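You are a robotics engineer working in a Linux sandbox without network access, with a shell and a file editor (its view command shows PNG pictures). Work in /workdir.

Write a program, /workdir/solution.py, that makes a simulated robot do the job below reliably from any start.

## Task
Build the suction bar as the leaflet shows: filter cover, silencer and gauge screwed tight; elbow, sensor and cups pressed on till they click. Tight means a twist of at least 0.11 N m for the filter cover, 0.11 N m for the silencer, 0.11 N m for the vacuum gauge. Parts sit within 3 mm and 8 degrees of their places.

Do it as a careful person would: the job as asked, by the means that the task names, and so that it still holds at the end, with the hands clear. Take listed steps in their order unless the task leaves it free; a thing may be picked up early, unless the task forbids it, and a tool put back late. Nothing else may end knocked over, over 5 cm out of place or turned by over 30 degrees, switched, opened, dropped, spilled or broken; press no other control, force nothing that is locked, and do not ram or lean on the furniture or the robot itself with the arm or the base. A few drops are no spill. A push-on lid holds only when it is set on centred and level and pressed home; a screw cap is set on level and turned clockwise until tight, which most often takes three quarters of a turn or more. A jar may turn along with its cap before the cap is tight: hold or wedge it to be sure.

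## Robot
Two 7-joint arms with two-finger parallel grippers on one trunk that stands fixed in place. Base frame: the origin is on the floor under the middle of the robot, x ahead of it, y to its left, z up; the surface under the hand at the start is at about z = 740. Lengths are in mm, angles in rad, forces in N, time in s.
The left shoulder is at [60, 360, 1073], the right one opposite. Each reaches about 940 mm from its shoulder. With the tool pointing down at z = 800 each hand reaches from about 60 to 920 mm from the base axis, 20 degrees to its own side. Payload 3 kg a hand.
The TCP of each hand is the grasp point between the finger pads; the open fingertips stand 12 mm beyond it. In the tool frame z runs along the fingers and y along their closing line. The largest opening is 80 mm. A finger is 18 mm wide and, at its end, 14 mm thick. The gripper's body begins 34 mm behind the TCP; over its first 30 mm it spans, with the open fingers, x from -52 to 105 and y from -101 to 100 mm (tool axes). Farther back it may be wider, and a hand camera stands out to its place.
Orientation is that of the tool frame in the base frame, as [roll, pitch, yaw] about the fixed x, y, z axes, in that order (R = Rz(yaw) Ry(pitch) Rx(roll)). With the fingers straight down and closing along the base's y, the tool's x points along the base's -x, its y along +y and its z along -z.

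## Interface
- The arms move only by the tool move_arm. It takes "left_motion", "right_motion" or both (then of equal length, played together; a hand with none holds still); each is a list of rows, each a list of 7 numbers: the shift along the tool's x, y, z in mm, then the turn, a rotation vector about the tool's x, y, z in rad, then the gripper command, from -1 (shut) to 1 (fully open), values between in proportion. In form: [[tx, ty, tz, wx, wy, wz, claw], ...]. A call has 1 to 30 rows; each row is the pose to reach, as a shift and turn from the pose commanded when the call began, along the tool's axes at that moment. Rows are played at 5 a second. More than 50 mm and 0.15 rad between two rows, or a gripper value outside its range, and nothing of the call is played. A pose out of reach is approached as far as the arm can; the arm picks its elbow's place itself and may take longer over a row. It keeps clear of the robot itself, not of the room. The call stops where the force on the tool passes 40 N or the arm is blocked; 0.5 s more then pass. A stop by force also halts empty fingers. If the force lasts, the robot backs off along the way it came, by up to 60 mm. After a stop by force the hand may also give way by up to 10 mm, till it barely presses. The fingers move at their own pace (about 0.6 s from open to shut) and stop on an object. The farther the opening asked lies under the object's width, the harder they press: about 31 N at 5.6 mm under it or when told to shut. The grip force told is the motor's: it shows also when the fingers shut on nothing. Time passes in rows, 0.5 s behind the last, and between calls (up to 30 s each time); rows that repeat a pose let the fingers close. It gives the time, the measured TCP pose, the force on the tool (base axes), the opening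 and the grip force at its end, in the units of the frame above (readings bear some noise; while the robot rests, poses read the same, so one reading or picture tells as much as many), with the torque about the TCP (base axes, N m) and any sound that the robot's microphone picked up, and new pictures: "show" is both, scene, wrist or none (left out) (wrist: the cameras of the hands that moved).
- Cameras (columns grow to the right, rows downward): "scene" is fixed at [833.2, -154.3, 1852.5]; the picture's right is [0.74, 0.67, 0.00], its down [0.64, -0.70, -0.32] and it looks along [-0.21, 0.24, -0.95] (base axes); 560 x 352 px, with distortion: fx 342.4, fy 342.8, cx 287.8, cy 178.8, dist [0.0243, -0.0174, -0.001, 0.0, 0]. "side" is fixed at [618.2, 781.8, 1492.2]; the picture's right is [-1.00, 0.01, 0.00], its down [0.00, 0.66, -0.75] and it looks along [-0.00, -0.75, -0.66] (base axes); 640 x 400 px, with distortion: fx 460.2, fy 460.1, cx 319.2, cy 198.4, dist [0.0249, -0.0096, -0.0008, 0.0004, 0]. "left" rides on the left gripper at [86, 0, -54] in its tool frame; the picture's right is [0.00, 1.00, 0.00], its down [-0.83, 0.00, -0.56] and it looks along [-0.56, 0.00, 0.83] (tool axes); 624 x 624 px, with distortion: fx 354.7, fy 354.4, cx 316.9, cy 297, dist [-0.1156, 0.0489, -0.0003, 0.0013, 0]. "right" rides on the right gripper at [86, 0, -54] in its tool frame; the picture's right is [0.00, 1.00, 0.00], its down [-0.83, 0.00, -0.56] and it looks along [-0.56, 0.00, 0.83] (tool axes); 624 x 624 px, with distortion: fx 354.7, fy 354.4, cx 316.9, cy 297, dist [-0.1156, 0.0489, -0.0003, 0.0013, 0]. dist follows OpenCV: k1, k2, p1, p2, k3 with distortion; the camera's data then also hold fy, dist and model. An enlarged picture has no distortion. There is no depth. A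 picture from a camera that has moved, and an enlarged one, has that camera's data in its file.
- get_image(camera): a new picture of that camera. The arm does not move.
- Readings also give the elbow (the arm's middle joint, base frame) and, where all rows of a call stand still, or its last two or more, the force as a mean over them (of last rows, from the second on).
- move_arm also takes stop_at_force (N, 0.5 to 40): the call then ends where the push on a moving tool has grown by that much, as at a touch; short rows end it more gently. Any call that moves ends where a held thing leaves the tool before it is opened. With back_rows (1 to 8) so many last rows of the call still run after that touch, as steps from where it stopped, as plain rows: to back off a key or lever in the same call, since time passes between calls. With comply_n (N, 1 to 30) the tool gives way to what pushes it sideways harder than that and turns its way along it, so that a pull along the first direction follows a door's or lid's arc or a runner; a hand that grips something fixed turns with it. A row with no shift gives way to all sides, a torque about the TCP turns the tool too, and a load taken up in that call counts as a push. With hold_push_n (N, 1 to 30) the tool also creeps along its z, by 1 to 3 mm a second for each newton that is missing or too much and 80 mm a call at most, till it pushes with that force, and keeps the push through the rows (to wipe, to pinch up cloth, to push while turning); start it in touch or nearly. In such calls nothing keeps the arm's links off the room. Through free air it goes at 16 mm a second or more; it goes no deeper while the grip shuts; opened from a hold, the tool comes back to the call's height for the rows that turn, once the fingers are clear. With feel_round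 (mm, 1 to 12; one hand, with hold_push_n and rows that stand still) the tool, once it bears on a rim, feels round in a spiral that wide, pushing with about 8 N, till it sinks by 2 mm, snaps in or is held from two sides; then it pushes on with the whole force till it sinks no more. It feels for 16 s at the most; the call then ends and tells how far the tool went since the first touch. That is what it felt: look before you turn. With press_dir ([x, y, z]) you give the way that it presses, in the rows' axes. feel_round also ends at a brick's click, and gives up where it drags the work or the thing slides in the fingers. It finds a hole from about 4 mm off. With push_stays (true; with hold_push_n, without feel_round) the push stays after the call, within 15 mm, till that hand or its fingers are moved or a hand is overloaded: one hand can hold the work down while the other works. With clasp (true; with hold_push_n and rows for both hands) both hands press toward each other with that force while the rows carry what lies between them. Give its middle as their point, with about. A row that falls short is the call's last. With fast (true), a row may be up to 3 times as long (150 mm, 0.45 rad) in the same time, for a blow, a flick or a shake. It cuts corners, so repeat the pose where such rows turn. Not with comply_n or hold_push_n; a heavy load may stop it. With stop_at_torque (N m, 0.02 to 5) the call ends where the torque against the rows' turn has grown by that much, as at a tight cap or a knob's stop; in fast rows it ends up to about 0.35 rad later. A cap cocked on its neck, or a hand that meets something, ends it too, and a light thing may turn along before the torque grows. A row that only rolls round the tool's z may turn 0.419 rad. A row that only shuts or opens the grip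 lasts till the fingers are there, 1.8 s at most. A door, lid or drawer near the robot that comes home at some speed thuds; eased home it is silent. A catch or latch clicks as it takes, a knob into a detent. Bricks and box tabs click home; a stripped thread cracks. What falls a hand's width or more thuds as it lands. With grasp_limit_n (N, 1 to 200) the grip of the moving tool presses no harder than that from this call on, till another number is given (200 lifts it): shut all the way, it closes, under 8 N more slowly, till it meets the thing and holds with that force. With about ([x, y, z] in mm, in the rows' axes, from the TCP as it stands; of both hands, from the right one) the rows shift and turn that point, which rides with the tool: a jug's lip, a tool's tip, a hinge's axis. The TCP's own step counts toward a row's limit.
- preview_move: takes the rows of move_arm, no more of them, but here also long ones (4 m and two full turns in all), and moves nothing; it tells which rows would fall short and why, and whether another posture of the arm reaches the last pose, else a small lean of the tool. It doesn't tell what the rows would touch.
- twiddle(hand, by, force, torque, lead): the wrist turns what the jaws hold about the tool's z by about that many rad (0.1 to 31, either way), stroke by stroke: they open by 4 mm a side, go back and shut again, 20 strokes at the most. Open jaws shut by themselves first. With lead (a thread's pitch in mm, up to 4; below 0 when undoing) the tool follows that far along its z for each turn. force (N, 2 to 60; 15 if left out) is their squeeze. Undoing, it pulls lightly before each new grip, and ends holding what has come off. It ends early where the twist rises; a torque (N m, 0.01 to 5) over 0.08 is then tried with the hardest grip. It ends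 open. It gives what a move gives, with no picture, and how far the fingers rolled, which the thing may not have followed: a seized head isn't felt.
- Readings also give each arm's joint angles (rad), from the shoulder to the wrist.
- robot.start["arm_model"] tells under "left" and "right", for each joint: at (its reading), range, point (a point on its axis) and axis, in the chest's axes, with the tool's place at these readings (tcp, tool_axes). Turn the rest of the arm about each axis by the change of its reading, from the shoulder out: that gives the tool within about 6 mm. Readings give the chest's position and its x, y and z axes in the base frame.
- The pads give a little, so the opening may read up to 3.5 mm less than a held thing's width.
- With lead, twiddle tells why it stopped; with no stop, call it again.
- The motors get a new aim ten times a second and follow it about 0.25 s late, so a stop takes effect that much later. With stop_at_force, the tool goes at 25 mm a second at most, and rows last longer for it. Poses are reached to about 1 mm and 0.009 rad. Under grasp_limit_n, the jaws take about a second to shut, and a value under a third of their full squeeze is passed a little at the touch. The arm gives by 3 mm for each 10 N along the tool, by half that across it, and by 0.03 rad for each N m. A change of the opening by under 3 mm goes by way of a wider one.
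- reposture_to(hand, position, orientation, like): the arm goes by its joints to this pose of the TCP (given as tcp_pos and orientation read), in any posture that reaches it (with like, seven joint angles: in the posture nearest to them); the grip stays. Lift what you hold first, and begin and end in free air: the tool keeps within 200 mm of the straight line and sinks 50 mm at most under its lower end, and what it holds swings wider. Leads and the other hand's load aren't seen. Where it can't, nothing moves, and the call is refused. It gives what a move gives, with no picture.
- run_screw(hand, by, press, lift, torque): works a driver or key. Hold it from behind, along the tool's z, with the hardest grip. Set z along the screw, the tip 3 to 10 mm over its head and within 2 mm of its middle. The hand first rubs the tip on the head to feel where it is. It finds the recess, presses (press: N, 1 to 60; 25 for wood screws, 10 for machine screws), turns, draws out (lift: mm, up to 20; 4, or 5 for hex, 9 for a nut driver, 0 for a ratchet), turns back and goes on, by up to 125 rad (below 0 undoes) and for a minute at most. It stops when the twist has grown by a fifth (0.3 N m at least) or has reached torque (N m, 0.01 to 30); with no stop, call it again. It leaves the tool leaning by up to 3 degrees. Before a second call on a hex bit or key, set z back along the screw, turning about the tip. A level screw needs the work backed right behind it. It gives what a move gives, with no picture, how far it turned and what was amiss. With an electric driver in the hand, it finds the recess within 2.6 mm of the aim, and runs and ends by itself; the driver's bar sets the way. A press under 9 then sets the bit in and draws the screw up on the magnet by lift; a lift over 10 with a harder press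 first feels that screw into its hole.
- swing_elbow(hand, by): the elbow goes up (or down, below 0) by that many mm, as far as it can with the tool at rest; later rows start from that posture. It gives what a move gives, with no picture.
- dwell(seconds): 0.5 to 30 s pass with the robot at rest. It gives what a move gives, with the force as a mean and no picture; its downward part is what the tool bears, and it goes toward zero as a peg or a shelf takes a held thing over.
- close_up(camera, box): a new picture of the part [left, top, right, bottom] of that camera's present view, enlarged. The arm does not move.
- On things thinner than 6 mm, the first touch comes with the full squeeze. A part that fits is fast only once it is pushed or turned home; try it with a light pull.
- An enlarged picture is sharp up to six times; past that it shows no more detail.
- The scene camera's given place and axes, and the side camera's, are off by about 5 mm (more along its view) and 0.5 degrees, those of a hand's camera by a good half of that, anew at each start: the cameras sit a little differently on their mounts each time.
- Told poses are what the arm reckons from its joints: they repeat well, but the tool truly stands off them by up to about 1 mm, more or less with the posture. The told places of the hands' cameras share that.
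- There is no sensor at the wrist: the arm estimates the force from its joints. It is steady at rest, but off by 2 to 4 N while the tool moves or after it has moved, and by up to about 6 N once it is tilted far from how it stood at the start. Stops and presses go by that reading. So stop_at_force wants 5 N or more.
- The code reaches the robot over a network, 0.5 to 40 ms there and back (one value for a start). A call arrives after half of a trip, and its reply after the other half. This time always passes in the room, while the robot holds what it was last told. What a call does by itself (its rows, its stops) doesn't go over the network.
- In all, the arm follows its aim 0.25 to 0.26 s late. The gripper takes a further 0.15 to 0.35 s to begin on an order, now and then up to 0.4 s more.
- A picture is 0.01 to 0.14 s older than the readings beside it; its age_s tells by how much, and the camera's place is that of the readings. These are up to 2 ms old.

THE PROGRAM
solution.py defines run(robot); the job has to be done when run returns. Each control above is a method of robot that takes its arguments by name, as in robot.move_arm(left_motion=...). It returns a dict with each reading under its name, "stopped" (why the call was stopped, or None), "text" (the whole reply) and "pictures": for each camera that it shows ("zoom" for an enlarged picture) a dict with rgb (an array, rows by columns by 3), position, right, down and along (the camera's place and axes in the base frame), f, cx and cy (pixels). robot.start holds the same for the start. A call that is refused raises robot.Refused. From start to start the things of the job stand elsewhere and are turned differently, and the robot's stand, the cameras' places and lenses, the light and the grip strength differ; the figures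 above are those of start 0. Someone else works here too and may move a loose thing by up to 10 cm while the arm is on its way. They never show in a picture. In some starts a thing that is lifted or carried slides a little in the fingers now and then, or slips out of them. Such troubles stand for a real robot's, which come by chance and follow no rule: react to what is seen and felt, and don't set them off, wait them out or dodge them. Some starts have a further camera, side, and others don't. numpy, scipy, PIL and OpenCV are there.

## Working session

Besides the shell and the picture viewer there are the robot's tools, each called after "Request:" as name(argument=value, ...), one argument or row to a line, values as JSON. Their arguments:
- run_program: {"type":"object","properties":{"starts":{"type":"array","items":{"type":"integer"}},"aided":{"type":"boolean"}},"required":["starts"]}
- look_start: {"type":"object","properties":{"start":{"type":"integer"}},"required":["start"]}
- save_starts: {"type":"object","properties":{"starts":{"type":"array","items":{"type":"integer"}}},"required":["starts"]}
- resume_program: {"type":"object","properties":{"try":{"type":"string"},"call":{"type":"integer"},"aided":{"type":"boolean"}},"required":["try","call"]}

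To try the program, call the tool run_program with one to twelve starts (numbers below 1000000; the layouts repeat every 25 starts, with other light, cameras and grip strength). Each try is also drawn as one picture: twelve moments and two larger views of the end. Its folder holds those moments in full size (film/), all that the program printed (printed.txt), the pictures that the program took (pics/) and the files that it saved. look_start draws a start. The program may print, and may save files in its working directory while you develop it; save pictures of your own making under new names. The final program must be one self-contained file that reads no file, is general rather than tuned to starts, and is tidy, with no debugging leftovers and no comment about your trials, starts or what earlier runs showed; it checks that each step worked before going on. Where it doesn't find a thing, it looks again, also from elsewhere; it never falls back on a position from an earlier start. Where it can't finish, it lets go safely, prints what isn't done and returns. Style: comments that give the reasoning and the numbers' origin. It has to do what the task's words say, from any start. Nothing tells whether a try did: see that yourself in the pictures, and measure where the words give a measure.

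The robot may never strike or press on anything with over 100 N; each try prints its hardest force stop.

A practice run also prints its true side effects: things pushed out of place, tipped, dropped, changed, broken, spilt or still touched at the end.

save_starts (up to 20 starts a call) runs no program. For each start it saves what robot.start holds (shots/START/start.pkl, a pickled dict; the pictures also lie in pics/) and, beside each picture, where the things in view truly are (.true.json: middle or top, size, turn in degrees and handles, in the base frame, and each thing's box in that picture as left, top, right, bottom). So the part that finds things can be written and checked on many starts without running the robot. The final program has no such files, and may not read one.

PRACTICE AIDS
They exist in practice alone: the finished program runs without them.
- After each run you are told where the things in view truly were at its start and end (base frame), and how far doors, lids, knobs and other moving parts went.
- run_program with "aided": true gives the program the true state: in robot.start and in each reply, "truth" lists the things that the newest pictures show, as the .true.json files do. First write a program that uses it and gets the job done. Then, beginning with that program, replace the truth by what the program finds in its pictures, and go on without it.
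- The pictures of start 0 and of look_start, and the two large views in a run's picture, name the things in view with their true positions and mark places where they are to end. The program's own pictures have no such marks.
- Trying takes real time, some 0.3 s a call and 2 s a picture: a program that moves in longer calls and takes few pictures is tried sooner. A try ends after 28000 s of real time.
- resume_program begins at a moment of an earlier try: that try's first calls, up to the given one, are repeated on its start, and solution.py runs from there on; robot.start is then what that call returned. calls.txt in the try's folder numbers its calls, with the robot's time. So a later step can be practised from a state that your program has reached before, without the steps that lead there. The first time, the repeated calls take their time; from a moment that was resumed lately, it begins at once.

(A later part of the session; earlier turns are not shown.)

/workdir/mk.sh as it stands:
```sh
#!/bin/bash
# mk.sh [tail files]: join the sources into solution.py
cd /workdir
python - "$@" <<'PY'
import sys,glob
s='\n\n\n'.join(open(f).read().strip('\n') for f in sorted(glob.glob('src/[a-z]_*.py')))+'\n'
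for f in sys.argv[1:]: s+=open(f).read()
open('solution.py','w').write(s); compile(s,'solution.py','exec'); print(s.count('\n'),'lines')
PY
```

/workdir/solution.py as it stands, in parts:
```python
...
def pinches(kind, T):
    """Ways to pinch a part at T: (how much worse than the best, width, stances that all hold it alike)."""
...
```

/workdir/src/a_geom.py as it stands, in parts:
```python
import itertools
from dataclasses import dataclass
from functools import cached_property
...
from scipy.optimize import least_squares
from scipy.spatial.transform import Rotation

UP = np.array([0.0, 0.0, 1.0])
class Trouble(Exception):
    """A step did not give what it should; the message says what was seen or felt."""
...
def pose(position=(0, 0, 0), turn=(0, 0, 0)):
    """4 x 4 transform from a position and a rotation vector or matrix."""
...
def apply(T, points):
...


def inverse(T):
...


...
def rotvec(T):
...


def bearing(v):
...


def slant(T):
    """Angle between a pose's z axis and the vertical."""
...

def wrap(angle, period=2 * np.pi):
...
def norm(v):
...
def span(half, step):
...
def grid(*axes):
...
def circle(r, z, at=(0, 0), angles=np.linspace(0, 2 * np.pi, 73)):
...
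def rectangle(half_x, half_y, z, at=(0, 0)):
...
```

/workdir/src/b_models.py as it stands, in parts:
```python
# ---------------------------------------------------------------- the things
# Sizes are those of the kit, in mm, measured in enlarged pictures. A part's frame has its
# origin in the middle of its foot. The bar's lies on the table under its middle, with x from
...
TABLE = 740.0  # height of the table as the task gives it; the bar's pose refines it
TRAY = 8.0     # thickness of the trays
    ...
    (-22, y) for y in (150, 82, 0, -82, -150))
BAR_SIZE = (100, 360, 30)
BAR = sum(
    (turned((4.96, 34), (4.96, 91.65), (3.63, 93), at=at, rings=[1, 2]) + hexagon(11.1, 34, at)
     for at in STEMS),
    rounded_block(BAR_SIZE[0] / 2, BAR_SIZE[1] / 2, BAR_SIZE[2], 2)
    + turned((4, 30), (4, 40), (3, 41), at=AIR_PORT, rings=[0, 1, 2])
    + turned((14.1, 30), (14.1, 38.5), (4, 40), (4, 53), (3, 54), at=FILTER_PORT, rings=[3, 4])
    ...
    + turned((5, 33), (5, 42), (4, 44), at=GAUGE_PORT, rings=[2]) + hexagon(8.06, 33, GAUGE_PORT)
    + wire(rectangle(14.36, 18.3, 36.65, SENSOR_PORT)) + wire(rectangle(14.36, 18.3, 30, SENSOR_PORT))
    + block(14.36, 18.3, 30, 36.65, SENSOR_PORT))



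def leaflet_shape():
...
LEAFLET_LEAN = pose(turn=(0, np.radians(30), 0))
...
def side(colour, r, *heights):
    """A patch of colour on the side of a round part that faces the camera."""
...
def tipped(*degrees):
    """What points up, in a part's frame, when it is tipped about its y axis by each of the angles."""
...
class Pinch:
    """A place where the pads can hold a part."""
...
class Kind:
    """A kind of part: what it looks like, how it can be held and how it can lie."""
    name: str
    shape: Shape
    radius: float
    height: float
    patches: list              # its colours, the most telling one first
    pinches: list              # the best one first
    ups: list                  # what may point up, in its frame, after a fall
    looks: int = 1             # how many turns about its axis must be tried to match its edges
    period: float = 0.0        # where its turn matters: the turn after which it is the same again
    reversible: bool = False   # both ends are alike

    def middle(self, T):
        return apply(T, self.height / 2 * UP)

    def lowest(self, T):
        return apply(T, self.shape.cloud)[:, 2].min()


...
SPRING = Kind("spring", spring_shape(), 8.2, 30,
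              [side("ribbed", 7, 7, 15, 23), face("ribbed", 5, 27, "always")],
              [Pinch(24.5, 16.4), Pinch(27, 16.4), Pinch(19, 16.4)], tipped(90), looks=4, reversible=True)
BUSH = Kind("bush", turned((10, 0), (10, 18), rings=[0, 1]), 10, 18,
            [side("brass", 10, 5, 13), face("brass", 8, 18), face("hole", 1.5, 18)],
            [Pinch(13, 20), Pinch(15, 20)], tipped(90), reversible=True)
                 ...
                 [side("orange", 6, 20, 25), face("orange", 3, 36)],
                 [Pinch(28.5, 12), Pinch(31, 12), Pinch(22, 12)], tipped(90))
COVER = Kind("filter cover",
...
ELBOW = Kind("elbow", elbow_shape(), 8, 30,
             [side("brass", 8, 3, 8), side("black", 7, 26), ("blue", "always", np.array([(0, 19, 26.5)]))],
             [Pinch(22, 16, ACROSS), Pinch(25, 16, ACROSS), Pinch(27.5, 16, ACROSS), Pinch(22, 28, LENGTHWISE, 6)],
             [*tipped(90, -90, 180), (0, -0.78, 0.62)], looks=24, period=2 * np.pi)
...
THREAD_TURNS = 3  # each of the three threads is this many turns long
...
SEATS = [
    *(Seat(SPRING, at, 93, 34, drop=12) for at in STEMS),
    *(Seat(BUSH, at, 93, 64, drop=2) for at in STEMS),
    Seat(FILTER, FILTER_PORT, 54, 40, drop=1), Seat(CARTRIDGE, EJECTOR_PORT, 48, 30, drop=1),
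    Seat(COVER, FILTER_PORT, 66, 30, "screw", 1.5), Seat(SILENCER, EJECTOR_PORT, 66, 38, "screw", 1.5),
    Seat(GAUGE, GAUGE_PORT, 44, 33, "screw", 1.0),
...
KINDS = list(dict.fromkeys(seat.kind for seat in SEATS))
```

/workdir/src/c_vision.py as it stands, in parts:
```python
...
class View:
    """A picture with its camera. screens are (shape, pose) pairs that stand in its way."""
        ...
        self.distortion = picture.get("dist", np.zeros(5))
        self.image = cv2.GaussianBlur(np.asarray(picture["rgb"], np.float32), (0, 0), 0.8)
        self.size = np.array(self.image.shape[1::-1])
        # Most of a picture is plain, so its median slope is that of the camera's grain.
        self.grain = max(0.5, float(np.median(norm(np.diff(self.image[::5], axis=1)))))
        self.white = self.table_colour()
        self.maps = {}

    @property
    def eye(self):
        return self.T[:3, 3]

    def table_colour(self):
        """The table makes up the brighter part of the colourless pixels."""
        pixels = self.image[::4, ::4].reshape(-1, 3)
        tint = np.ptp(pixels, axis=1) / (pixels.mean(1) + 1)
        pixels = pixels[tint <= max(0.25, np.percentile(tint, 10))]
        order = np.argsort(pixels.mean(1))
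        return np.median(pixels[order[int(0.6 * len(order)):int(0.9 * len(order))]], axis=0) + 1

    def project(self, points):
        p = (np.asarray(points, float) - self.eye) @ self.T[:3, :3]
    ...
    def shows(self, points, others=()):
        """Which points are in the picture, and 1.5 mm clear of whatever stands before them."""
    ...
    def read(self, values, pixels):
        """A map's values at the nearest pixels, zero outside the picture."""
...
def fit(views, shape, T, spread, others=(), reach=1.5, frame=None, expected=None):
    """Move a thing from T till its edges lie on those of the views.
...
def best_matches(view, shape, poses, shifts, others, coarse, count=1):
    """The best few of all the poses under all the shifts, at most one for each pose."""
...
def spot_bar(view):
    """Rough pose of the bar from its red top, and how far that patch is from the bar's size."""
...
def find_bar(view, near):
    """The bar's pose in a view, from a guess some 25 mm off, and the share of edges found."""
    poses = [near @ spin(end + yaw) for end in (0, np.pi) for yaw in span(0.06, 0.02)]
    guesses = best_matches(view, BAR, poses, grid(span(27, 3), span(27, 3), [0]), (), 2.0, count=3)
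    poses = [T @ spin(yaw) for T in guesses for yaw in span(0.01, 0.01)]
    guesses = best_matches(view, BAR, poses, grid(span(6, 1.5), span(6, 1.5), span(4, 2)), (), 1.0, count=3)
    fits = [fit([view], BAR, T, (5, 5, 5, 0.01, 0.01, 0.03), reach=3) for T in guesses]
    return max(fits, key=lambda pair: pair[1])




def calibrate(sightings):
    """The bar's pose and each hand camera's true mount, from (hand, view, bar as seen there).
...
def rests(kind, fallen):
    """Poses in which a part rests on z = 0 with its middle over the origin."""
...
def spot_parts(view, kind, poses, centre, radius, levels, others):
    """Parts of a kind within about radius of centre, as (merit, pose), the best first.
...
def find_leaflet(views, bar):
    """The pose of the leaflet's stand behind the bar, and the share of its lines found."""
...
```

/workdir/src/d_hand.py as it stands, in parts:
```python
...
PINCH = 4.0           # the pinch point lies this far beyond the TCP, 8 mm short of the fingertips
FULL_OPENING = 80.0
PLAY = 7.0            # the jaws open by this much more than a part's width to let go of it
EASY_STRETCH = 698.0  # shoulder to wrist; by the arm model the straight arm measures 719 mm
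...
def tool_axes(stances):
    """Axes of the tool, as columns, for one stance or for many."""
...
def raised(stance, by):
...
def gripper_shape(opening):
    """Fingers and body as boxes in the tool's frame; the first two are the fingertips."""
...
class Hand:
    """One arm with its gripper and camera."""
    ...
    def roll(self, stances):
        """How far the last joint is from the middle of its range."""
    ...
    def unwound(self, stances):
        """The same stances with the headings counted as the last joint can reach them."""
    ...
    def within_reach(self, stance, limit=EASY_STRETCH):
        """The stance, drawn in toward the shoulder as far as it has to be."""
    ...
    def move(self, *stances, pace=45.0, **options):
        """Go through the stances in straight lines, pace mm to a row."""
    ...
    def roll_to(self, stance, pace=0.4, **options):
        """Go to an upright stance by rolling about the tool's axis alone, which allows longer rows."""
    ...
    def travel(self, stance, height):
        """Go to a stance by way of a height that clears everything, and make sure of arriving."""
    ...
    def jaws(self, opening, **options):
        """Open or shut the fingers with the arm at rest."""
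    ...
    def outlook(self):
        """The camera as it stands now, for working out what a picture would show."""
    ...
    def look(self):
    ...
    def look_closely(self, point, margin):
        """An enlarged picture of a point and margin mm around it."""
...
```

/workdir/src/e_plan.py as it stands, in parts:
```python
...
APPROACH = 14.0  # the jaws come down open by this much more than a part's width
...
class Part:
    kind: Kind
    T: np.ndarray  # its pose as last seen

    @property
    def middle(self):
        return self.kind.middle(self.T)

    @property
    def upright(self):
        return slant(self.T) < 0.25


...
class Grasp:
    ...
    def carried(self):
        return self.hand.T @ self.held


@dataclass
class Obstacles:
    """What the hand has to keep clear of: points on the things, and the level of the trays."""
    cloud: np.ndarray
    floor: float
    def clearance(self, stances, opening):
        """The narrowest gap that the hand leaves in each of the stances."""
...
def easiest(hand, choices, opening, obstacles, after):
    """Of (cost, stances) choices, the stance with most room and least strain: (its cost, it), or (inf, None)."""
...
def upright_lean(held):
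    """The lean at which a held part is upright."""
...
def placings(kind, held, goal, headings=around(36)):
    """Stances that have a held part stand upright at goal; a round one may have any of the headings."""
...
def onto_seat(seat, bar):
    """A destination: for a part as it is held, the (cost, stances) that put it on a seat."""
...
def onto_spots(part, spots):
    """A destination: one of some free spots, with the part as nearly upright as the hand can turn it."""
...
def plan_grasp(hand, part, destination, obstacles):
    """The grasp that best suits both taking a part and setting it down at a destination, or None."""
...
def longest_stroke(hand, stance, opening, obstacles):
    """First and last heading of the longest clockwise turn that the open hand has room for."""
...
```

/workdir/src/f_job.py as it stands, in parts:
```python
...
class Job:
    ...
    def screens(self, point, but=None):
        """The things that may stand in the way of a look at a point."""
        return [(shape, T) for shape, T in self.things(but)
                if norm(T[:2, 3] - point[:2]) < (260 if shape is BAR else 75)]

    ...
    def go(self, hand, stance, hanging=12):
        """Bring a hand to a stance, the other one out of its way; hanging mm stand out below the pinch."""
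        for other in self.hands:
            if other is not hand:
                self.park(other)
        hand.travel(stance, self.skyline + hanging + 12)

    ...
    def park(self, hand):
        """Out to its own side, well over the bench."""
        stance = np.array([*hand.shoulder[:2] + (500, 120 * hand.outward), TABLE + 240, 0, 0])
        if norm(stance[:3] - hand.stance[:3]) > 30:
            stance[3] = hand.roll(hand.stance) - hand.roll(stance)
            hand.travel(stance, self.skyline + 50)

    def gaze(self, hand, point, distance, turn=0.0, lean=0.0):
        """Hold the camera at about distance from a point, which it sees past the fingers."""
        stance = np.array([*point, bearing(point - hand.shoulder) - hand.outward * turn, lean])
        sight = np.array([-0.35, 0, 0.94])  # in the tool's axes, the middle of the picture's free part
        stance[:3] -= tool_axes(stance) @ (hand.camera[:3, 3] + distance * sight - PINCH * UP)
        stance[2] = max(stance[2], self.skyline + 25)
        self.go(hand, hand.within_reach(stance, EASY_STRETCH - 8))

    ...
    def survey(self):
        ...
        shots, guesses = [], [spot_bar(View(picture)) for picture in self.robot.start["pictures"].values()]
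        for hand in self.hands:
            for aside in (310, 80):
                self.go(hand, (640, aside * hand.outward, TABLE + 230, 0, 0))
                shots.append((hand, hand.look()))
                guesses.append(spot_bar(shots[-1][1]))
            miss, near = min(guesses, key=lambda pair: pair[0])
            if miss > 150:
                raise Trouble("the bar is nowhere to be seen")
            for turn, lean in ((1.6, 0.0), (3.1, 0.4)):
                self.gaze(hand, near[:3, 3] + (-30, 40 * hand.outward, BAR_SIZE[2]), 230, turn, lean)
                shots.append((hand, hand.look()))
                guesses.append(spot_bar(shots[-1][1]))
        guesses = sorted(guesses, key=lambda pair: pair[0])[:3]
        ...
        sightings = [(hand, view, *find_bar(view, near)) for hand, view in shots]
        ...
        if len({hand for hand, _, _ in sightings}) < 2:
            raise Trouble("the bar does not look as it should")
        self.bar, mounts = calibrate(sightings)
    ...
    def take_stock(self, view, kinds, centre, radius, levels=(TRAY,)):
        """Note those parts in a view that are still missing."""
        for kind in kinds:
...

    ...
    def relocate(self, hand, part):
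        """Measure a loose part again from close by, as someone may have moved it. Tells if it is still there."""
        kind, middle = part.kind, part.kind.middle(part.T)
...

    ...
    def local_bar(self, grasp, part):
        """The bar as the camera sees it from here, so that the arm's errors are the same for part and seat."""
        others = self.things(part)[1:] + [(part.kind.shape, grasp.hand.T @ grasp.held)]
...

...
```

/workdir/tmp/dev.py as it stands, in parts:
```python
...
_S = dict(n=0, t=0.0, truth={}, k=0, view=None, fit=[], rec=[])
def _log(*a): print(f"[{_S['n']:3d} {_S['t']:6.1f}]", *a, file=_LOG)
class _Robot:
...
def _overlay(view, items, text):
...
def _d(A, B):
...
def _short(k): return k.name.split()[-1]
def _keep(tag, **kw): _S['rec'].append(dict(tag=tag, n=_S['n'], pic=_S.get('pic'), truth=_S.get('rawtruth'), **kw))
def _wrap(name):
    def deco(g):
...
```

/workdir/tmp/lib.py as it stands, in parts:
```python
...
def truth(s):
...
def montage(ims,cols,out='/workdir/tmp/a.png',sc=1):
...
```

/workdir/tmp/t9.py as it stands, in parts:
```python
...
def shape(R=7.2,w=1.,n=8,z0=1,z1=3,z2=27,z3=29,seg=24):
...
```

```bash
cd /workdir && cp src/f_job.py tmp/f_job_old.py && rm src/f_job.py && cat > src/f_bench.py <<'EOF'
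# ----------------------------------------------------------------- the bench

FOUND = 0.4  # merit from which a match is taken for a part; stray edges give up to about 0.3


class Bench:
    """What is known of the things on the table, and the ways to find out more."""

    def __init__(self, robot):
        self.hands = [Hand(robot, "right"), Hand(robot, "left")]
        self.overviews = [View(picture) for picture in robot.start["pictures"].values()]
        self.bar = None
        self.scenery = np.zeros((0, 3))  # points on the leaflet and on the pegs that parts have left
        self.bare = np.zeros((0, 3))     # places with nothing on them: x, y and the room around
        self.loose = []                  # parts that have yet to be fitted
        self.fitted = {}                 # seat: the part on it
        self.trail = {}                  # kind: the places where one was last seen or carried

    # -- what is where

    @property
    def table(self):
        return TABLE if self.bar is None else self.bar[2, 3]

    @property
    def parts(self):
        return [*self.loose, *self.fitted.values()]

    @property
    def skyline(self):
        return max([self.table + STEM_TOP] + [part.T[2, 3] + part.kind.height for part in self.parts])

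    def home(self, seat):
        return self.bar @ pose((*seat.at, seat.home))

    def things(self, but=None):
        return [(BAR, self.bar)] + [(part.kind.shape, part.T) for part in self.parts if part is not but]

    def obstacles(self, but=None):
        cloud = np.vstack([self.scenery] + [apply(T, shape.cloud) for shape, T in self.things(but)])
        return Obstacles(cloud, self.table + TRAY)

    def screens(self, point, but=None):
        """The things that may stand in the way of a look at a point."""
        return [(shape, T) for shape, T in self.things(but)
                if norm(T[:2, 3] - point[:2]) < (260 if shape is BAR else 75)]

    def levels(self, point):
        """Heights on which a part may rest at a point."""
        over = np.max(np.abs(apply(inverse(self.bar), point)[:2]) - np.divide(BAR_SIZE[:2], 2))
        return self.table + np.array([BAR_SIZE[2]] if over < 0 else [TRAY, 0])

    def missing(self, kind):
        return sum(seat.kind is kind for seat in SEATS) - sum(part.kind is kind for part in self.parts)

    def free_spots(self, part):
        """A few places to set a part down, as (cost, place); the best are where both hands reach."""
        need = max(part.kind.radius, part.kind.height / 2) + 8
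        places = self.bare[self.bare[:, 2] > need, :2]
        places = places[KDTree(self.obstacles(part).cloud[:, :2]).query(places)[0] > need + 6]
        costs, spots = norm(places - (self.bar[0, 3] - 130, 0)) / 100, []
        while len(places) and len(spots) < 5:
            best = costs.argmin()
            spots.append((costs[best], np.r_[places[best], self.table]))
            apart = norm(places - places[best]) > 70
            places, costs = places[apart], costs[apart]
        return spots

    # -- moving about

    def go(self, hand, stance, hanging=12):
        """Bring a hand to a stance, the other one out of its way; hanging mm stand out below the pinch."""
        for other in self.hands:
            if other is not hand:
                self.park(other)
        hand.travel(stance, self.skyline + hanging + 12)

    def park(self, hand):
        """Out to its own side, well over the bench."""
        stance = np.array([*hand.shoulder[:2] + (500, 120 * hand.outward), TABLE + 240, 0, 0])
        if norm(stance[:3] - hand.stance[:3]) > 30:
            stance[3] = hand.roll(hand.stance) - hand.roll(stance)
            hand.travel(stance, self.skyline + 50)

    def gaze(self, hand, point, distance, turn=0.0, lean=0.0):
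        """Hold the camera at about distance from a point, which it sees past the fingers."""
        stance = np.array([*point, bearing(point - hand.shoulder) - hand.outward * turn, lean])
        sight = np.array([-0.35, 0, 0.94])  # in the tool's axes, the middle of the picture's free part
        stance[:3] -= tool_axes(stance) @ (hand.camera[:3, 3] + distance * sight - PINCH * UP)
        stance[2] = max(stance[2], self.skyline + 25)
        stance, obstacles = hand.within_reach(stance, EASY_STRETCH - 8), Obstacles(self.scenery, self.table)
        while obstacles.clearance(stance[None], FULL_OPENING)[0] < 40:
            stance[0] -= 10
        hand.opening = FULL_OPENING
        self.go(hand, stance)

    def nearest_hand(self, point):
        return min(self.hands, key=lambda hand: norm(hand.shoulder - point))

    # -- looking

    def survey(self, height):
        """Find the bar, set both cameras right by it, and find the leaflet, the parts and bare places."""
        shots, guesses = [], [spot_bar(view) for view in self.overviews]

        def shoot(hand):
            shots.append((hand, hand.look()))
            guesses.append(spot_bar(shots[-1][1]))
            guesses.sort(key=lambda pair: pair[0])

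        for hand in self.hands:
            for aside in (310, 80):
                self.go(hand, (640, aside * hand.outward, TABLE + height, 0, 0))
                shoot(hand)
            if guesses[0][0] > 150:
                raise Trouble("the bar is nowhere to be seen")
            # Seen with the hand turned three ways, an error of its camera's mount shows itself.
            for turn, lean in ((1.6, 0.0), (3.1, 0.4)):
                self.gaze(hand, guesses[0][1][:3, 3] + (-30, 40 * hand.outward, BAR_SIZE[2]), height, turn, lean)
                shoot(hand)
        views = [view for _, view in shots]
        outer, inner, others = views[0::4], views[1::4], views[2::4] + views[3::4]
        fits = [find_bar(view, T) for view, (_, T) in zip(inner + inner, guesses) if T is not None]
        near, _ = max(fits, key=lambda pair: pair[1])
        sightings = [(hand, view, *find_bar(view, near)) for hand, view in shots]
        sightings = [sighting[:3] for sighting in sightings if sighting[3] > 0.55]
        if len({hand for hand, _, _ in sightings}) < 2:
            raise Trouble("the bar does not look as it should")
        self.bar, mounts = calibrate(sightings)
        for hand, view in shots:
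            hand.mount = mounts[hand]
            view.T = view.told @ hand.mount
        T, quality = find_leaflet(inner, self.bar)
        if quality > FOUND:
            self.scenery = apply(T @ LEAFLET_LEAN, grid([0], span(210, 10), np.arange(3, 305, 10)))
        for view in inner + outer + others:  # springs are too fine to be told in these pictures
            ahead = view.eye + 280 * view.T[:3, 2]
            self.take_stock(view, [kind for kind in KINDS if kind is not SPRING], ahead, 280, fallen=False)
        self.trail[SPRING] = [part.middle for part in self.loose if part.kind is BUSH]  # they share a tray
        self.bare = bare_places(inner + outer, [part.T[:2, 3] for part in self.loose], self.table)

    def take_stock(self, view, kinds, centre, radius, fallen):
        """Note those parts in a view that are still missing."""
        levels = self.levels if fallen else lambda _: [self.table + TRAY]
        for kind in filter(self.missing, kinds):
            for merit, T in spot_parts(view, kind, rests(kind, fallen), centre, radius, levels, [(BAR, self.bar)]):
                known = [norm(kind.middle(T) - part.middle) < kind.radius + part.kind.radius - 4
                         for part in self.parts]
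                if merit > FOUND and self.missing(kind) and not any(known):
                    self.loose.append(Part(kind, T))

    def search(self, kind, fallen):
        """Look for the missing parts of a kind in enlarged pictures: along their trail, then all over."""
        tiles = grid(span(260, 130), span(520, 130), [20]) + self.bar[:3, 3]
        tiles = tiles[[norm((tile - self.nearest_hand(tile).shoulder)[:2]) < 960 for tile in tiles]]
        away = KDTree(np.array(self.trail.get(kind) or [self.bar[:3, 3]])[:, :2]).query(tiles[:, :2])[0]
        tiles, away = tiles[away.argsort()], np.sort(away)
        # The second look is from straight above, which also shows what lies behind the bar.
        for todo, (turn, lean) in itertools.product((tiles[away < 170], tiles[away >= 170]), ((0, 0), (2.8, 0.4))):
            while len(todo):
                hand = self.nearest_hand(todo[0])
                self.gaze(hand, todo[0], 250, turn, lean)
                seen = (norm(todo - todo[0]) < 140) & hand.outlook().shows(todo)
                for tile in todo[seen]:
                    self.take_stock(hand.look_closely(tile, 105), [kind], tile, 75, fallen)
                    if not self.missing(kind):
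                        return
                todo = todo[1:][~seen[1:]]

    def relocate(self, hand, part):
        """Measure a loose part again from close by, as someone may have moved it."""
        kind = part.kind
        view = hand.look_closely(part.middle, kind.radius + 32)
        found = spot_parts(view, kind, rests(kind, not part.upright), part.middle, 0, self.levels,
                           self.screens(part.middle, part))
        if not found or found[0][0] < 0.85 * FOUND:
            raise Trouble("it is no longer where it was")
        part.T = found[0][1]

    def measure_held(self, grasp):
        """See how a part sits in the fingers, where it may have slid or swung."""
        hand, kind, T = grasp.hand, grasp.part.kind, grasp.carried
        view = hand.look_closely(kind.middle(T), max(kind.radius, kind.height / 2) + 17)
        frame = hand.T @ pose(PINCH * UP)
        fits = [fit([view], kind.shape, T, (0.7, 1, 0.7, 0.01, 0.03, 0.1 if kind.period else 0.02), frame=frame)]
        poses = [frame @ pose(turn=(0, swing, 0)) @ inverse(frame) @ T for swing in span(0.4, 0.08)]
        shifts = grid(span(8, 1), [0], span(12, 1)) @ frame[:3, :3].T
        for guess in best_matches(view, kind.shape, poses, shifts, (), 0.5, count=3):
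            moved, quality = fit([view], kind.shape, guess, (3, 1, 3, 0.01, 0.1, 0.1), frame=frame)
            # The farther it would have had to swing, the better its edges have to match.
            fits.append((moved, quality - 0.05 - 0.2 * slant(inverse(T) @ moved)))
        T, quality = max(fits, key=lambda pair: pair[1])
        if quality > 0.25:
            grasp.held = inverse(hand.T) @ T

    def local_bar(self, grasp):
        """The bar as the camera sees it from here, so that the arm's errors are the same for part and seat."""
        others = self.things()[1:] + [(grasp.part.kind.shape, grasp.carried)]
        frame = pose(grasp.hand.stance[:3])
        T, quality = fit([grasp.hand.look()], BAR, self.bar, (1, 1, 1, 0.002, 0.002, 0.004), others, 2.5, frame)
        return T if quality > FOUND else self.bar

    def inspect(self, hand, seat):
        """The part that a hand's camera sees on a seat, all the way down or not; None if there is none."""
        kind, home = seat.kind, self.home(seat)
        view, others = hand.look_closely(kind.middle(home), kind.radius + 32), self.screens(home[:3, 3])
        poses, fits = [home @ T for T in rests(kind, False)], []
        # Some of a part's rings match at other heights too, so its home has the benefit of the doubt.
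        for doubt, heights in ((0, [0]), (0.1, np.arange(3, seat.entry - seat.home + 1))):
            for T in best_matches(view, kind.shape, poses, grid([0], [0], heights), others, 0.8, count=3):
                T, quality = fit([view], kind.shape, T, (0.7, 0.7, 2, 0.02, 0.02, 0.2), others)
                fits.append((T, quality - doubt))
        T, quality = max(fits, key=lambda pair: pair[1])
        return Part(kind, T, seat) if quality > FOUND else None
EOF
cat > src/g_job.py <<'EOF'
# ------------------------------------------------------------------- the job

HOVER = 10.0   # a held part waits this far over its seat while both are measured
TOUCH = 10.0   # N; well over the 2 to 4 N by which the force reading drifts in a move
PRESS = 25.0   # N; the pads begin to slide on a part at about this push
TWIST = 0.17   # N m; the 0.11 asked for, and more than the 0.05 by which the reading drifts in a turn
ATTEMPTS = 10  # for each part; setting it down for a better hold counts as one


class Job:
    """The steps of the work."""

    def __init__(self, robot):
        self.robot, self.bench = robot, Bench(robot)
        self.grasp = None  # from the moment a hand goes for a part till it has let go of it

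    def check_hold(self):
        if not self.grasp.firm:
            raise Trouble(f"it is not in the fingers, which are {self.grasp.hand.width:.0f} mm apart")

    def pick(self, grasp, destination):
        """Go to a part, look where exactly it is, and grip it."""
        bench, hand, part = self.bench, grasp.hand, grasp.part
        # If anything goes amiss from here on, the part has to be looked for again.
        bench.loose.remove(part)
        bench.trail[part.kind], self.grasp = [part.middle], grasp
        hand.opening = grasp.width + APPROACH
        bench.go(hand, raised(grasp.stance, 50))
        if part.seat is None:
            bench.relocate(hand, part)
            grasp = plan_grasp(hand, part, destination, bench.obstacles())
            if grasp is None:
                raise Trouble(f"the {hand.name} hand has no room to take it")
            self.grasp, hand.opening = grasp, grasp.width + APPROACH
        change = grasp.stance - hand.stance
        if norm(change[:2]) > 6 or norm(change[3:]) > 0.25:
            bench.go(hand, raised(grasp.stance, 50))
        top = apply(part.T, part.kind.shape.cloud)[:, 2].max()
        # Whether a fallen part lies on a tray is better felt than seen.
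        doubt = 0 if part.upright else TRAY
        if (hand.move(raised(grasp.stance, top + 18 - grasp.stance[2]), pace=10)
                or hand.move(raised(grasp.stance, -doubt), stop_at_force=TOUCH)):
            if hand.stance[2] > grasp.stance[2] + doubt + 2.5:
                raise Trouble("the hand touched something on its way down")
            hand.move(raised(hand.stance, 1.5))
        hand.jaws(0)
        self.check_hold()
        # The pads have drawn the part to the middle between them.
        held = inverse(hand.T) @ part.T
        grasp.held = pose((0, grasp.held[1, 3] - held[1, 3], 0)) @ held
        if part.seat is None:
            hand.move(raised(hand.stance, 25), pace=13)
            self.check_hold()
            if part.upright and part.T[2, 3] > bench.table + TRAY / 2:
                bench.scenery = np.vstack([bench.scenery, apply(part.T, circle(part.kind.peg, 12))])

    def carry(self, stance):
        grasp = self.grasp
        self.bench.trail[grasp.part.kind] = list(np.linspace(grasp.hand.stance[:3], stance[:3], 9))
        hanging = norm(apply(grasp.held, grasp.part.kind.shape.cloud) - PINCH * UP).max()
        self.bench.go(grasp.hand, stance, hanging)
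        self.check_hold()

    def let_go(self):
        grasp, self.grasp = self.grasp, None
        hand = grasp.hand
        hand.jaws(max(grasp.width + PLAY, hand.opening or hand.width + PLAY), grasp_limit_n=200)
        hand.move(raised(hand.stance, 40), pace=15)

    def set_down(self, destination):
        """Put the held part on a free spot, to be taken again from there."""
        bench, grasp = self.bench, self.grasp
        hand, kind = grasp.hand, grasp.part.kind
        bench.measure_held(grasp)
        choices = destination(grasp.held, hand.stance[4])
        _, stance = easiest(hand, choices, grasp.width + PLAY, bench.obstacles(), hand.stance)
        if stance is None:
            raise Trouble("there is no place to set it down")
        self.carry(raised(stance, TRAY + HOVER))
        hand.move(raised(stance, -4), pace=3, stop_at_force=0.7 * TOUCH)
        self.check_hold()
        bench.loose.append(Part(kind, grasp.carried))
        self.let_go()

    def set_on(self, seat):
        """Bring the held part over its seat, line it up by sight and lower it. Gives the seat as seen."""
        bench, grasp = self.bench, self.grasp
        hand, obstacles = grasp.hand, bench.obstacles()
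        way, opening = seat.entry - seat.home, grasp.width + PLAY
        _, stance = easiest(hand, onto_seat(seat, bench.bar)(grasp.held, None), opening, obstacles, hand.stance)
        if stance is None:
            raise Trouble("as it sits in the fingers, it cannot be brought to its seat")
        if grasp.part.seat is seat:
            stance = hand.stance
        else:
            if seat.joint == "screw":
                stance[3], _ = longest_stroke(hand, stance, opening, obstacles)
            self.carry(raised(stance, way + HOVER - seat.drop))
        for _ in range(3):
            home = bench.local_bar(grasp) @ pose((*seat.at, seat.home))
            bench.measure_held(grasp)
            stances = hand.unwound(placings(seat.kind, grasp.held, home, stance[3:4]))
            stance = stances[np.abs(stances[:, 3] - stance[3]).argmin()]
            if easiest(hand, [(0, [raised(stance, seat.drop + 2)])], opening, obstacles, stance)[1] is None:
                raise Trouble("it has moved too far in the fingers")
            height = min(way + 5, hand.stance[2] - stance[2]) if grasp.part.seat is seat else way + 5
            hand.move(raised(stance, height))
            # The arm gives 3 mm for each 10 N, so to press it aims beyond the place.
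            end = {"slide": seat.drop, "screw": THREAD_TURNS * seat.lead - 1.5, "click": -5}[seat.joint]
            hand.move(raised(stance, min(end, height)), stop_at_force=TOUCH + 4)
            if seat.joint == "click" and not hand.clicked and hand.stance[2] - stance[2] < way - 3:
                hand.move(raised(stance, -10), pace=2, stop_at_force=PRESS)
            self.check_hold()
            short = hand.stance[2] - stance[2]
            if {"slide": short < way - 8, "screw": short < end + 4.5,
                    "click": hand.clicked or short < 1.5}[seat.joint]:
                grasp.part.seat = seat
                return home
            grasp.part.seat = None
            hand.move(raised(stance, way + HOVER), pace=10)
            self.check_hold()
        raise Trouble("it does not go onto its seat")

    def screw(self, seat, home):
        """Turn the part that has been set on clockwise, stroke by stroke, till it is tight."""
        hand, opening = self.grasp.hand, self.grasp.width + PLAY
        whole, turned, stops = 2 * np.pi * THREAD_TURNS, 0.0, 0

        def on_thread(heading, turned):
            left = seat.lead * max(0, whole - turned) / (2 * np.pi)
            return np.array([*apply(home, (seat.kind.pinches[0].height + left) * UP), heading, 0])

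        first, last = longest_stroke(hand, on_thread(0, whole), opening, self.bench.obstacles())
        hand.jaws(opening)
        hand.move(on_thread(first, 0))
        while turned < whole + 12:
            if hand.opening:
                # The pads slip at about 0.25 N m under 15 N, which spares the thread like a clutch.
                hand.jaws(0, grasp_limit_n=15 if turned < whole + 4 else 22)
                self.check_hold()
            start, free = hand.stance[3], whole - 1.5 - turned
            if stops == 2:
                # After a stop the arm eases back a little, so the last turn is one without a stop.
                hand.roll_to(on_thread(start - 0.35, turned), pace=0.06)
                return
            if free > 0.3:  # fast while the thread is sure to run free
                end = max(last, start - free)
                hand.roll_to(raised(on_thread(end, turned + start - end), -0.7))
            else:
                stopped = hand.roll_to(on_thread(last, turned + start - last), pace=0.1, stop_at_torque=TWIST)
                stops = 0 if not stopped else stops + 1 if start - hand.stance[3] < 0.4 else 1
            turned += start - hand.stance[3]
            if "crack" in hand.heard:
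                raise Trouble("its thread cracked")
            if hand.stance[3] - last < 0.6:
                hand.jaws(opening)
                if hand.roll_to(on_thread(first, turned)):
                    raise Trouble("the open hand touched something as it turned back")
        raise Trouble("it does not get tight")

    def check_seat(self, hand, seat, fastened):
        """Look whether a seat's part is in its place, within the 3 mm and 8 degrees of the task."""
        part = self.bench.inspect(hand, seat)
        if part is None:
            return
        off = inverse(self.bench.home(seat)) @ part.T
        turn = wrap(bearing(off[:3, 0]), seat.kind.period) if seat.kind.period else 0
        if fastened and norm(off[:3, 3]) < 3 and max(slant(off), abs(turn)) < np.radians(8):
            self.bench.fitted[seat] = part
        else:
            self.bench.loose.append(part)

    def plan(self, parts, destination):
        grasps = [plan_grasp(hand, part, destination, self.bench.obstacles(part))
                  for part in parts for hand in self.bench.hands]
        # The nearer parts go first, as the farther seats need the lean that reaches the farther parts.
        return min(filter(None, grasps), key=lambda grasp: grasp.cost + grasp.stance[0] / 100, default=None)

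    def attempt(self, seat, first):
        """Fit a part to a seat or, where no hold allows that, put it where one does."""
        bench, kind = self.bench, seat.kind
        if bench.missing(kind):
            bench.search(kind, fallen=not first)
        parts = [part for part in bench.loose if part.kind is kind]
        # What is half on, or has fallen, comes first, as it may be in the way.
        parts = [part for part in parts if part.seat is seat] or [part for part in parts if not part.upright] or parts
        if not parts:
            raise Trouble("it is nowhere to be seen")
        destination = onto_seat(seat, bench.bar)
        grasp = self.plan(parts, destination)
        if grasp is None:
            destination = onto_spots(parts[0], bench.free_spots(parts[0]))
            grasp = self.plan(parts[:1], destination)
            if grasp is None:
                bench.loose.remove(parts[0])
                raise Trouble("no hand can take it where it lies")
            self.pick(grasp, destination)
            self.set_down(destination)
            return
        self.pick(grasp, destination)
        home = self.set_on(seat)
        if seat.joint == "screw":
            self.screw(seat, home)
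        self.let_go()
        self.check_seat(grasp.hand, seat, fastened=True)
        if seat not in bench.fitted:
            raise Trouble("it is not seen in its place")

    def recover(self, seat):
        """After trouble: empty the hand without dropping anything, and see what is on the seat."""
        bench, grasp = self.bench, self.grasp
        if grasp is None:
            return
        hand, part = grasp.hand, grasp.part
        if grasp.firm and part.seat is None:
            try:
                return self.set_down(onto_spots(part, bench.free_spots(part)))
            except Trouble:
                if grasp.firm:
                    hand.move(raised(hand.stance, bench.table - hand.stance[2]), stop_at_force=TOUCH)
        self.let_go()
        if norm(hand.stance[:2] - bench.home(seat)[:2, 3]) < 20:
            bench.gaze(hand, seat.kind.middle(bench.home(seat)), 170, 2.8, 0.1)
            self.check_seat(hand, seat, fastened=seat.joint == "slide")

    def build(self):
        troubles = Trouble, self.robot.Refused
        try:
            self.bench.survey(height=230)
        except troubles as trouble:
            print(f"Looking again from higher up: {trouble}.")
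            self.bench.survey(height=300)
        for seat in SEATS:
            for number in range(ATTEMPTS):
                try:
                    self.attempt(seat, first=number == 0)
                except troubles as trouble:
                    print(f"Trouble with the {seat.kind.name}: {trouble}.")
                    self.recover(seat)
                if seat in self.bench.fitted:
                    break
            else:
                raise Trouble(f"the {seat.kind.name} could not be fitted, and the later steps build on it")

    def withdraw(self):
        if self.grasp:
            self.let_go()
        for hand in self.bench.hands:
            self.bench.park(hand)


def run(robot):
    job = Job(robot)
    for step in (job.build, job.withdraw):
        try:
            step()
        except (Trouble, robot.Refused) as trouble:
            print(f"Stopped: {trouble}.")
    undone = [seat.kind.name for seat in SEATS if seat not in job.bench.fitted]
    print(f"Not fitted: {', '.join(undone)}." if undone else "The suction bar is built.")
EOF
python - <<'EOF'
import re
def sub(f,a,b,c=1):
    s=open(f).read(); assert a in s,(f,a); open(f,'w').write(s.replace(a,b,c))
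sub('src/a_geom.py','import itertools\n','''"""Builds the suction bar.

Everything is found by matching edge models of the kit to the pictures of the hand cameras.
Each part is measured before it is gripped, again in the fingers over its seat, and once more
after it has been let go. A part that is not where it should be is searched for, stood up again
if it has fallen, and fitted anew. Lengths are in mm, angles in rad, forces in N.
"""
import itertools
''')
sub('src/a_geom.py','from scipy.spatial.transform','from scipy.spatial import KDTree\nfrom scipy.spatial.transform')
sub('src/b_models.py','BAR_SIZE = (100, 360, 30)\n','BAR_SIZE, STEM_TOP = (100, 360, 30), 93\n')
sub('src/b_models.py','(3.63, 93)','(3.63, STEM_TOP)')
sub('src/b_models.py','at, 93,','at, STEM_TOP,',9)
sub('src/b_models.py','SENSOR_PORT))\n\n\n\n','SENSOR_PORT))\n\n\n')
sub('src/b_models.py',"    reversible: bool = False   # both ends are alike\n","    reversible: bool = False   # both ends are alike\n    peg: float = 5.0           # radius of the peg or holder that it may leave standing on its tray\n")
sub('src/b_models.py',"Pinch(22, 12)], tipped(90))","Pinch(22, 12)], tipped(90), peg=9.5)")
sub('src/c_vision.py','pair[1])\n\n\n\n\ndef calibrate','pair[1])\n\n\ndef calibrate')
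sub('src/e_plan.py',"    T: np.ndarray  # its pose as last seen\n","    T: np.ndarray      # its pose as last seen\n    seat: Seat = None  # the seat that it is on, fast or not\n")
sub('src/e_plan.py',"        return self.hand.T @ self.held\n",'''        return self.hand.T @ self.held

    @property
    def firm(self):
        """Whether the jaws are shut on the part; its width may read up to 3.5 mm less than it is."""
        return self.hand.opening == 0 and abs(self.hand.width - self.width + 1.5) < 4
''')
sub('src/d_hand.py','''    @property
    def stance(self):''','''    @property
    def clicked(self):
        return "snap" in self.heard or "click" in self.heard

    @property
    def stance(self):''')
s=open('src/c_vision.py').read().rstrip('\n')+'''


def bare_places(views, near, level):
    """Plain places within 90 mm of those in near, and so on the table: x, y and how far the nearest edge is."""
    x, y = np.arange(300, 1000, 2), np.arange(-400, 400, 2)
    plane = grid(x, y, [level]).reshape(len(x), len(y), 3)
    room = np.zeros(plane.shape[:2])
    for view in views:
        plain = view.shows(plane.reshape(-1, 3)).reshape(room.shape) & (view.read(view.busy, view.project(plane)) < 0.45)
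        room = np.maximum(room, 2 * cv2.distanceTransform(plain.astype(np.uint8), cv2.DIST_L2, 5))
    places = np.dstack([plane[..., :2], room])[::3, ::3].reshape(-1, 3)
    return places[KDTree(np.reshape(near, (-1, 2))).query(places[:, :2])[0] < 90]
'''
open('src/c_vision.py','w').write(s)
EOF
./mk.sh; cat tmp/t4.py; python -c "
import pickle
d=pickle.load(open('/workdir/runs/010_start1/survey.pkl','rb')); print(type(d), len(d)); print([ (type(x), len(x)) for x in d][:3] if isinstance(d,list) else d.keys())"
```

```text
1562 lines
exec(open('/workdir/tmp/lib.py').read())
import collections
M=pickle.load(open('tmp/mounts.pkl','rb'))
K=dict(spring=SPRING,bush=BUSH,filter=FILTER,cartridge=CARTRIDGE,cover=COVER,silencer=SILENCER,gauge=GAUGE,sensor=SENSOR,elbow=ELBOW,cup=CUP)
R=collections.defaultdict(list);TT=collections.Counter()
for s in (1,5,9,13,16,22):
  log=pickle.load(open(f'runs/010_start{s}/survey.pkl','rb'));tr=truth(s)
  for e in log:
    if e['tag']!='survey': continue
    for z,p in enumerate([e['pic']]+e['zooms']):
      v=View(p,M[s][e['hand']],[(gripper_shape(e['w']),e['T'])])
      for n,k in K.items():
        if z and n!='spring': continue
        if n=='spring' and not e['zooms']: continue
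        t=time.time()
        rests=[pose([0,0,748],a*k.period/2/np.pi*UP) for a in around(k.looks)]
        F=spot_parts(v,k,rests,e['T'][:3,3]+[80,0,0],270 if n!='spring' else 200,[(BAR,pose([810,50,740]))]);TT[n]+=time.time()-t
        P=np.array([c for m,c,a in tr if m==n]);nn=n+'z'*z
        hit=set()
        for m,T,q,c in F:
            d=norm(P-T[:3,3])
            if d.min()<8: R[nn,'T'].append((m,q,c,d.min()));hit.add(d.argmin())
            else: R[nn,'F'].append((m,q,c,s,*T[:2,3]))
        for i,c in enumerate(P):
            if i not in hit and v.shows(apply(pose(c),k.shape.cloud(5)),[(BAR,pose([810,50,740]))]).all() and np.abs(c-e['T'][:3,3]-[80,0,0])[:2].max()<270: print('miss',s,nn,c)
for n in list(K)+['springz']:
    T=np.array(R[n,'T']);F=np.array(sorted(R[n,'F'])[::-1])
    print(n,len(T),round(TT[n]),'s true min/med',T.min(0)[:3],np.median(T,0),'maxd',T[:,3].max().round(1),'false',*F[:3])
<class 'list'> 10
[(<class 'dict'>, 7), (<class 'dict'>, 7), (<class 'dict'>, 7)]
```

```bash
cd /workdir && cat > tmp/ed.py <<'EOF'
def sub(f,a,b,c=1):
    f='/workdir/src/'+f if '/' not in f else f
    import glob
    f=glob.glob(f+'*')[0]
    s=open(f).read(); assert a in s,(f,a); open(f,'w').write(s.replace(a,b,c))
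def between(f,a,b,new):
    """replace from the start of a up to (not including) b"""
    import glob
    f=glob.glob(('/workdir/src/'+f if '/' not in f else f)+'*')[0]
    s=open(f).read(); i=s.index(a); j=s.index(b,i+len(a)) if b else len(s); open(f,'w').write(s[:i]+new+s[j:])
EOF
python - <<'EOF'
exec(open('/workdir/tmp/ed.py').read())
between('g_','    def check_seat(','    def plan(','''    def check_seat(self, hand, seat, fastened):
        """Look whether a seat's part is in its place; if it does not seem so, look again from the side."""
        bench = self.bench
        part = bench.inspect(hand, seat)
        if not bench.in_place(part):
            bench.gaze(hand, seat.kind.middle(bench.home(seat)), 170, turn=1.2)
            part = bench.inspect(hand, seat)
        if fastened and bench.in_place(part):
            bench.fitted[seat] = part
        elif part:
            bench.loose.append(part)

''')
sub('g_',"            bench.gaze(hand, seat.kind.middle(bench.home(seat)), 170, 2.8, 0.1)\n","")
sub('f_',"    def free_spots(",'''    def in_place(self, part):
        """Whether a part sits on its seat within the 3 mm and 8 degrees of the task."""
        if part is None:
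            return False
        off = inverse(self.home(part.seat)) @ part.T
        turn = wrap(bearing(off[:3, 0]), part.kind.period) if part.kind.period else 0
        return norm(off[:3, 3]) < 3 and max(slant(off), abs(turn)) < np.radians(8)

    def free_spots(''')
between('/workdir/tmp/dev.py','def _wrap(name):',None,'''def _wrap(cls, name):
    def deco(g):
        f = getattr(cls, name)
        setattr(cls, name, lambda self, *a, **k: g(f, self, *a, **k))
    return deco
def _true(kind, T):
    """truth minus estimate for the nearest thing of this kind"""
    c = [t for t in _S.get('rawtruth') or [] if _short(kind) in t['name']]
    if not c: return ''
    p = apply(T, kind.shape.cloud); m = kind.middle(T) + (6 * T[:3, 1] if kind is ELBOW else 0)
    t = min(c, key=lambda t: norm(np.array(t['centre']) - m)); d = np.array(t['centre']) - m
    return f"TRUE d {d} tilt {t.get('tilt')} vs {np.degrees(slant(T)):.0f}" if norm(d) < 25 else 'TRUE far'
@_wrap(Bench, 'survey')
def _(f, b, **k):
    f(b, **k); _log('BAR', b.bar[:3, 3], rotvec(b.bar)[2].round(4), 'scenery', len(b.scenery), 'missing', [k.name for k in KINDS if b.missing(k)], 'spots', *[s[1][:2] for s in b.free_spots(b.loose[-1])])
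@_wrap(Job, 'attempt')
def _(f, job, seat, **k):
    _log('== SEAT', SEATS.index(seat), seat.kind.name); b = job.bench; _S['seat'] = SEATS.index(seat)
    _keep('state', seat=SEATS.index(seat), bar=b.bar, mounts=[h.mount for h in b.hands], scenery=b.scenery, bare=b.bare, loose=[(p.kind.name, p.T) for p in b.loose], fitted=[(SEATS.index(s), p.T) for s, p in b.fitted.items()])
    try: return f(job, seat, **k)
    except Trouble as e: _log('TROUBLE', e); raise
@_wrap(Bench, 'search')
def _(f, b, kind, fallen):
    _log('  SEARCH', kind.name, fallen); f(b, kind, fallen); _log('  SEARCHED missing', b.missing(kind), *[f'{p.middle} s{np.degrees(slant(p.T)):.0f} {_true(kind, p.T)}' for p in b.loose if p.kind is kind])
@_wrap(Bench, 'take_stock')
def _(f, b, view, kinds, centre, radius, fallen):
    n = len(b.loose); f(b, view, kinds, centre, radius, fallen)
    if len(kinds) == 1:
        _overlay(view, [(p.kind.shape, p.T, ()) for p in b.loose[n:]], f'search {_short(kinds[0])}')
        _keep('search', kind=kinds[0].name, VT=view.T, screens=view.screens[0][1], centre=centre, bar=b.bar)
@_wrap(Bench, 'relocate')
def _(f, b, hand, part):
    T = part.T
    try: f(b, hand, part)
    finally:
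        m = _S['found'][0][0] if _S['found'] else 0
        _log('  RELOC', _short(part.kind), '%.2f' % m, part.middle, _d(T, part.T), _true(part.kind, part.T))
        _overlay(_S['view'], [(part.kind.shape, part.T, b.screens(part.T[:3, 3], part))], f'reloc {_short(part.kind)} {m:.2f}')
        _keep('reloc', kind=part.kind.name, T0=T, T=part.T, mount=hand.mount, hand=hand.T, w=hand.width, bar=b.bar)
@_wrap(Job, 'pick')
def _(f, job, grasp, *a, **k):
    _log('  PLAN', grasp.hand.name, 'cost %.1f' % grasp.cost, grasp.stance[:3], np.degrees(grasp.stance[3:]), 'w', grasp.width, 'uplean %.0f' % np.degrees(upright_lean(grasp.held))); return f(job, grasp, *a, **k)
@_wrap(Bench, 'measure_held')
def _(f, b, grasp):
    H = grasp.held; _S['fit'] = []; r = f(b, grasp); h = grasp.hand; part = grasp.part
    _log('  HELD', _short(part.kind), 'tool d', _d(H, grasp.held), 'q', *['%.2f' % x[4] for x in _S['fit']], 'free', _d(H, inverse(h.T) @ max(_S['fit'][1:], key=lambda x: x[4])[3]), _true(part.kind, grasp.carried))
    _overlay(_S['fit'][0][0], [(part.kind.shape, h.T @ grasp.held, ())], f"held {_short(part.kind)} {_S['fit'][0][4]:.2f}")
    _keep('held', kind=part.kind.name, T0=h.T @ H, T=h.T @ grasp.held, mount=h.mount, hand=h.T, w=h.width, bar=b.bar); return r
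@_wrap(Bench, 'local_bar')
def _(f, b, *a):
    r = f(b, *a); v, sh, T, R, q, o = _S['fit'][-1]; p = pose((v.eye[0], v.eye[1], 790))
    _log('  LBAR q %.2f' % q, _d(p, R @ inverse(T) @ p)); _S['lbar'] = r; return r
@_wrap(Job, 'set_on')
def _(f, job, seat):
    r = f(job, seat); _log('  SET foot-home', job.grasp.carried[:3, 3] - r[:3, 3], np.degrees(job.grasp.hand.stance[3:])); return r
@_wrap(Job, 'set_down')
def _(f, job, d):
    g = job.grasp; f(job, d); p = job.bench.loose[-1]; _log('  DOWN', p.middle, 's%.0f' % np.degrees(slant(p.T)), np.degrees(g.hand.stance[3:]))
@_wrap(Bench, 'inspect')
def _(f, b, hand, seat):
    _S['fit'] = []; part = f(b, hand, seat)
    v, sh, T, R, q, o = max(_S['fit'], key=lambda x: x[4] + 9 * (part is not None and x[3] is part.T))
    _log('  SEATED', _short(seat.kind), b.in_place(part), 'q %.2f' % q, _d(b.home(seat), R), 'all', *['%.2f' % x[4] for x in _S['fit']], _true(seat.kind, R)); _overlay(v, [(sh, R, o)], f'seated {_short(seat.kind)} {q:.2f}')
    _keep('seated', kind=seat.kind.name, seat=SEATS.index(seat), T=R, mount=hand.mount, hand=hand.T, w=hand.width, bar=b.bar, lbar=_S.get('lbar')); return part
_run = run
def run(robot):
    try: _run(_Robot(robot))
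    except Exception: _log(traceback.format_exc()); print(traceback.format_exc()[-600:])
    pickle.dump(_S['rec'], open('rec.pkl', 'wb')); _log('END cpu', time.process_time())
''')
EOF
cat > tmp/t11.py <<'EOF'
exec(open('/workdir/tmp/lib.py').read())
M=pickle.load(open('tmp/mounts.pkl','rb'))
ims=[]
for s in (1,5,9,13,16,22):
  log=pickle.load(open(f'runs/010_start{s}/survey.pkl','rb'));tr=truth(s)
  views=[View(e['pic'],M[s][e['hand']],[(gripper_shape(e['w']),e['T'])]) for e in log if e['tag']=='survey']
  t=time.time();B=bare_places(views,[c[:2] for n,c,a in tr if n!='spring'],740);print(len(views),time.time()-t,B[:,2].max())
  im=np.zeros((500,800,3),np.uint8)
  for x,y,r in B: cv2.circle(im,(int(400-y),int(1000-x)),3,(0,255,0) if r>34 else (0,255,255) if r>23 else (int(r*8),)*3,-1)
  for n,c,a in tr: cv2.circle(im,(int(400-c[1]),int(1000-c[0])),10,(0,0,255),2)
  cv2.rectangle(im,(400-230,140),(400+130,240),(0,0,255));cv2.line(im,(0,488),(800,488),(255,0,0))
  ims.append(im)
montage(ims,3,sc=.5)
EOF
python tmp/t11.py; ./mk.sh tmp/dev.py
```

```text
4 0.6365435123443604 59.150390625
4 0.5730061531066895 64.74418640136719
4 0.5460636615753174 63.513187408447266
4 0.5761024951934814 65.544189453125
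4 0.6898505687713623 59.5751953125
4 0.7110714912414551 64.393798828125
1683 lines
```

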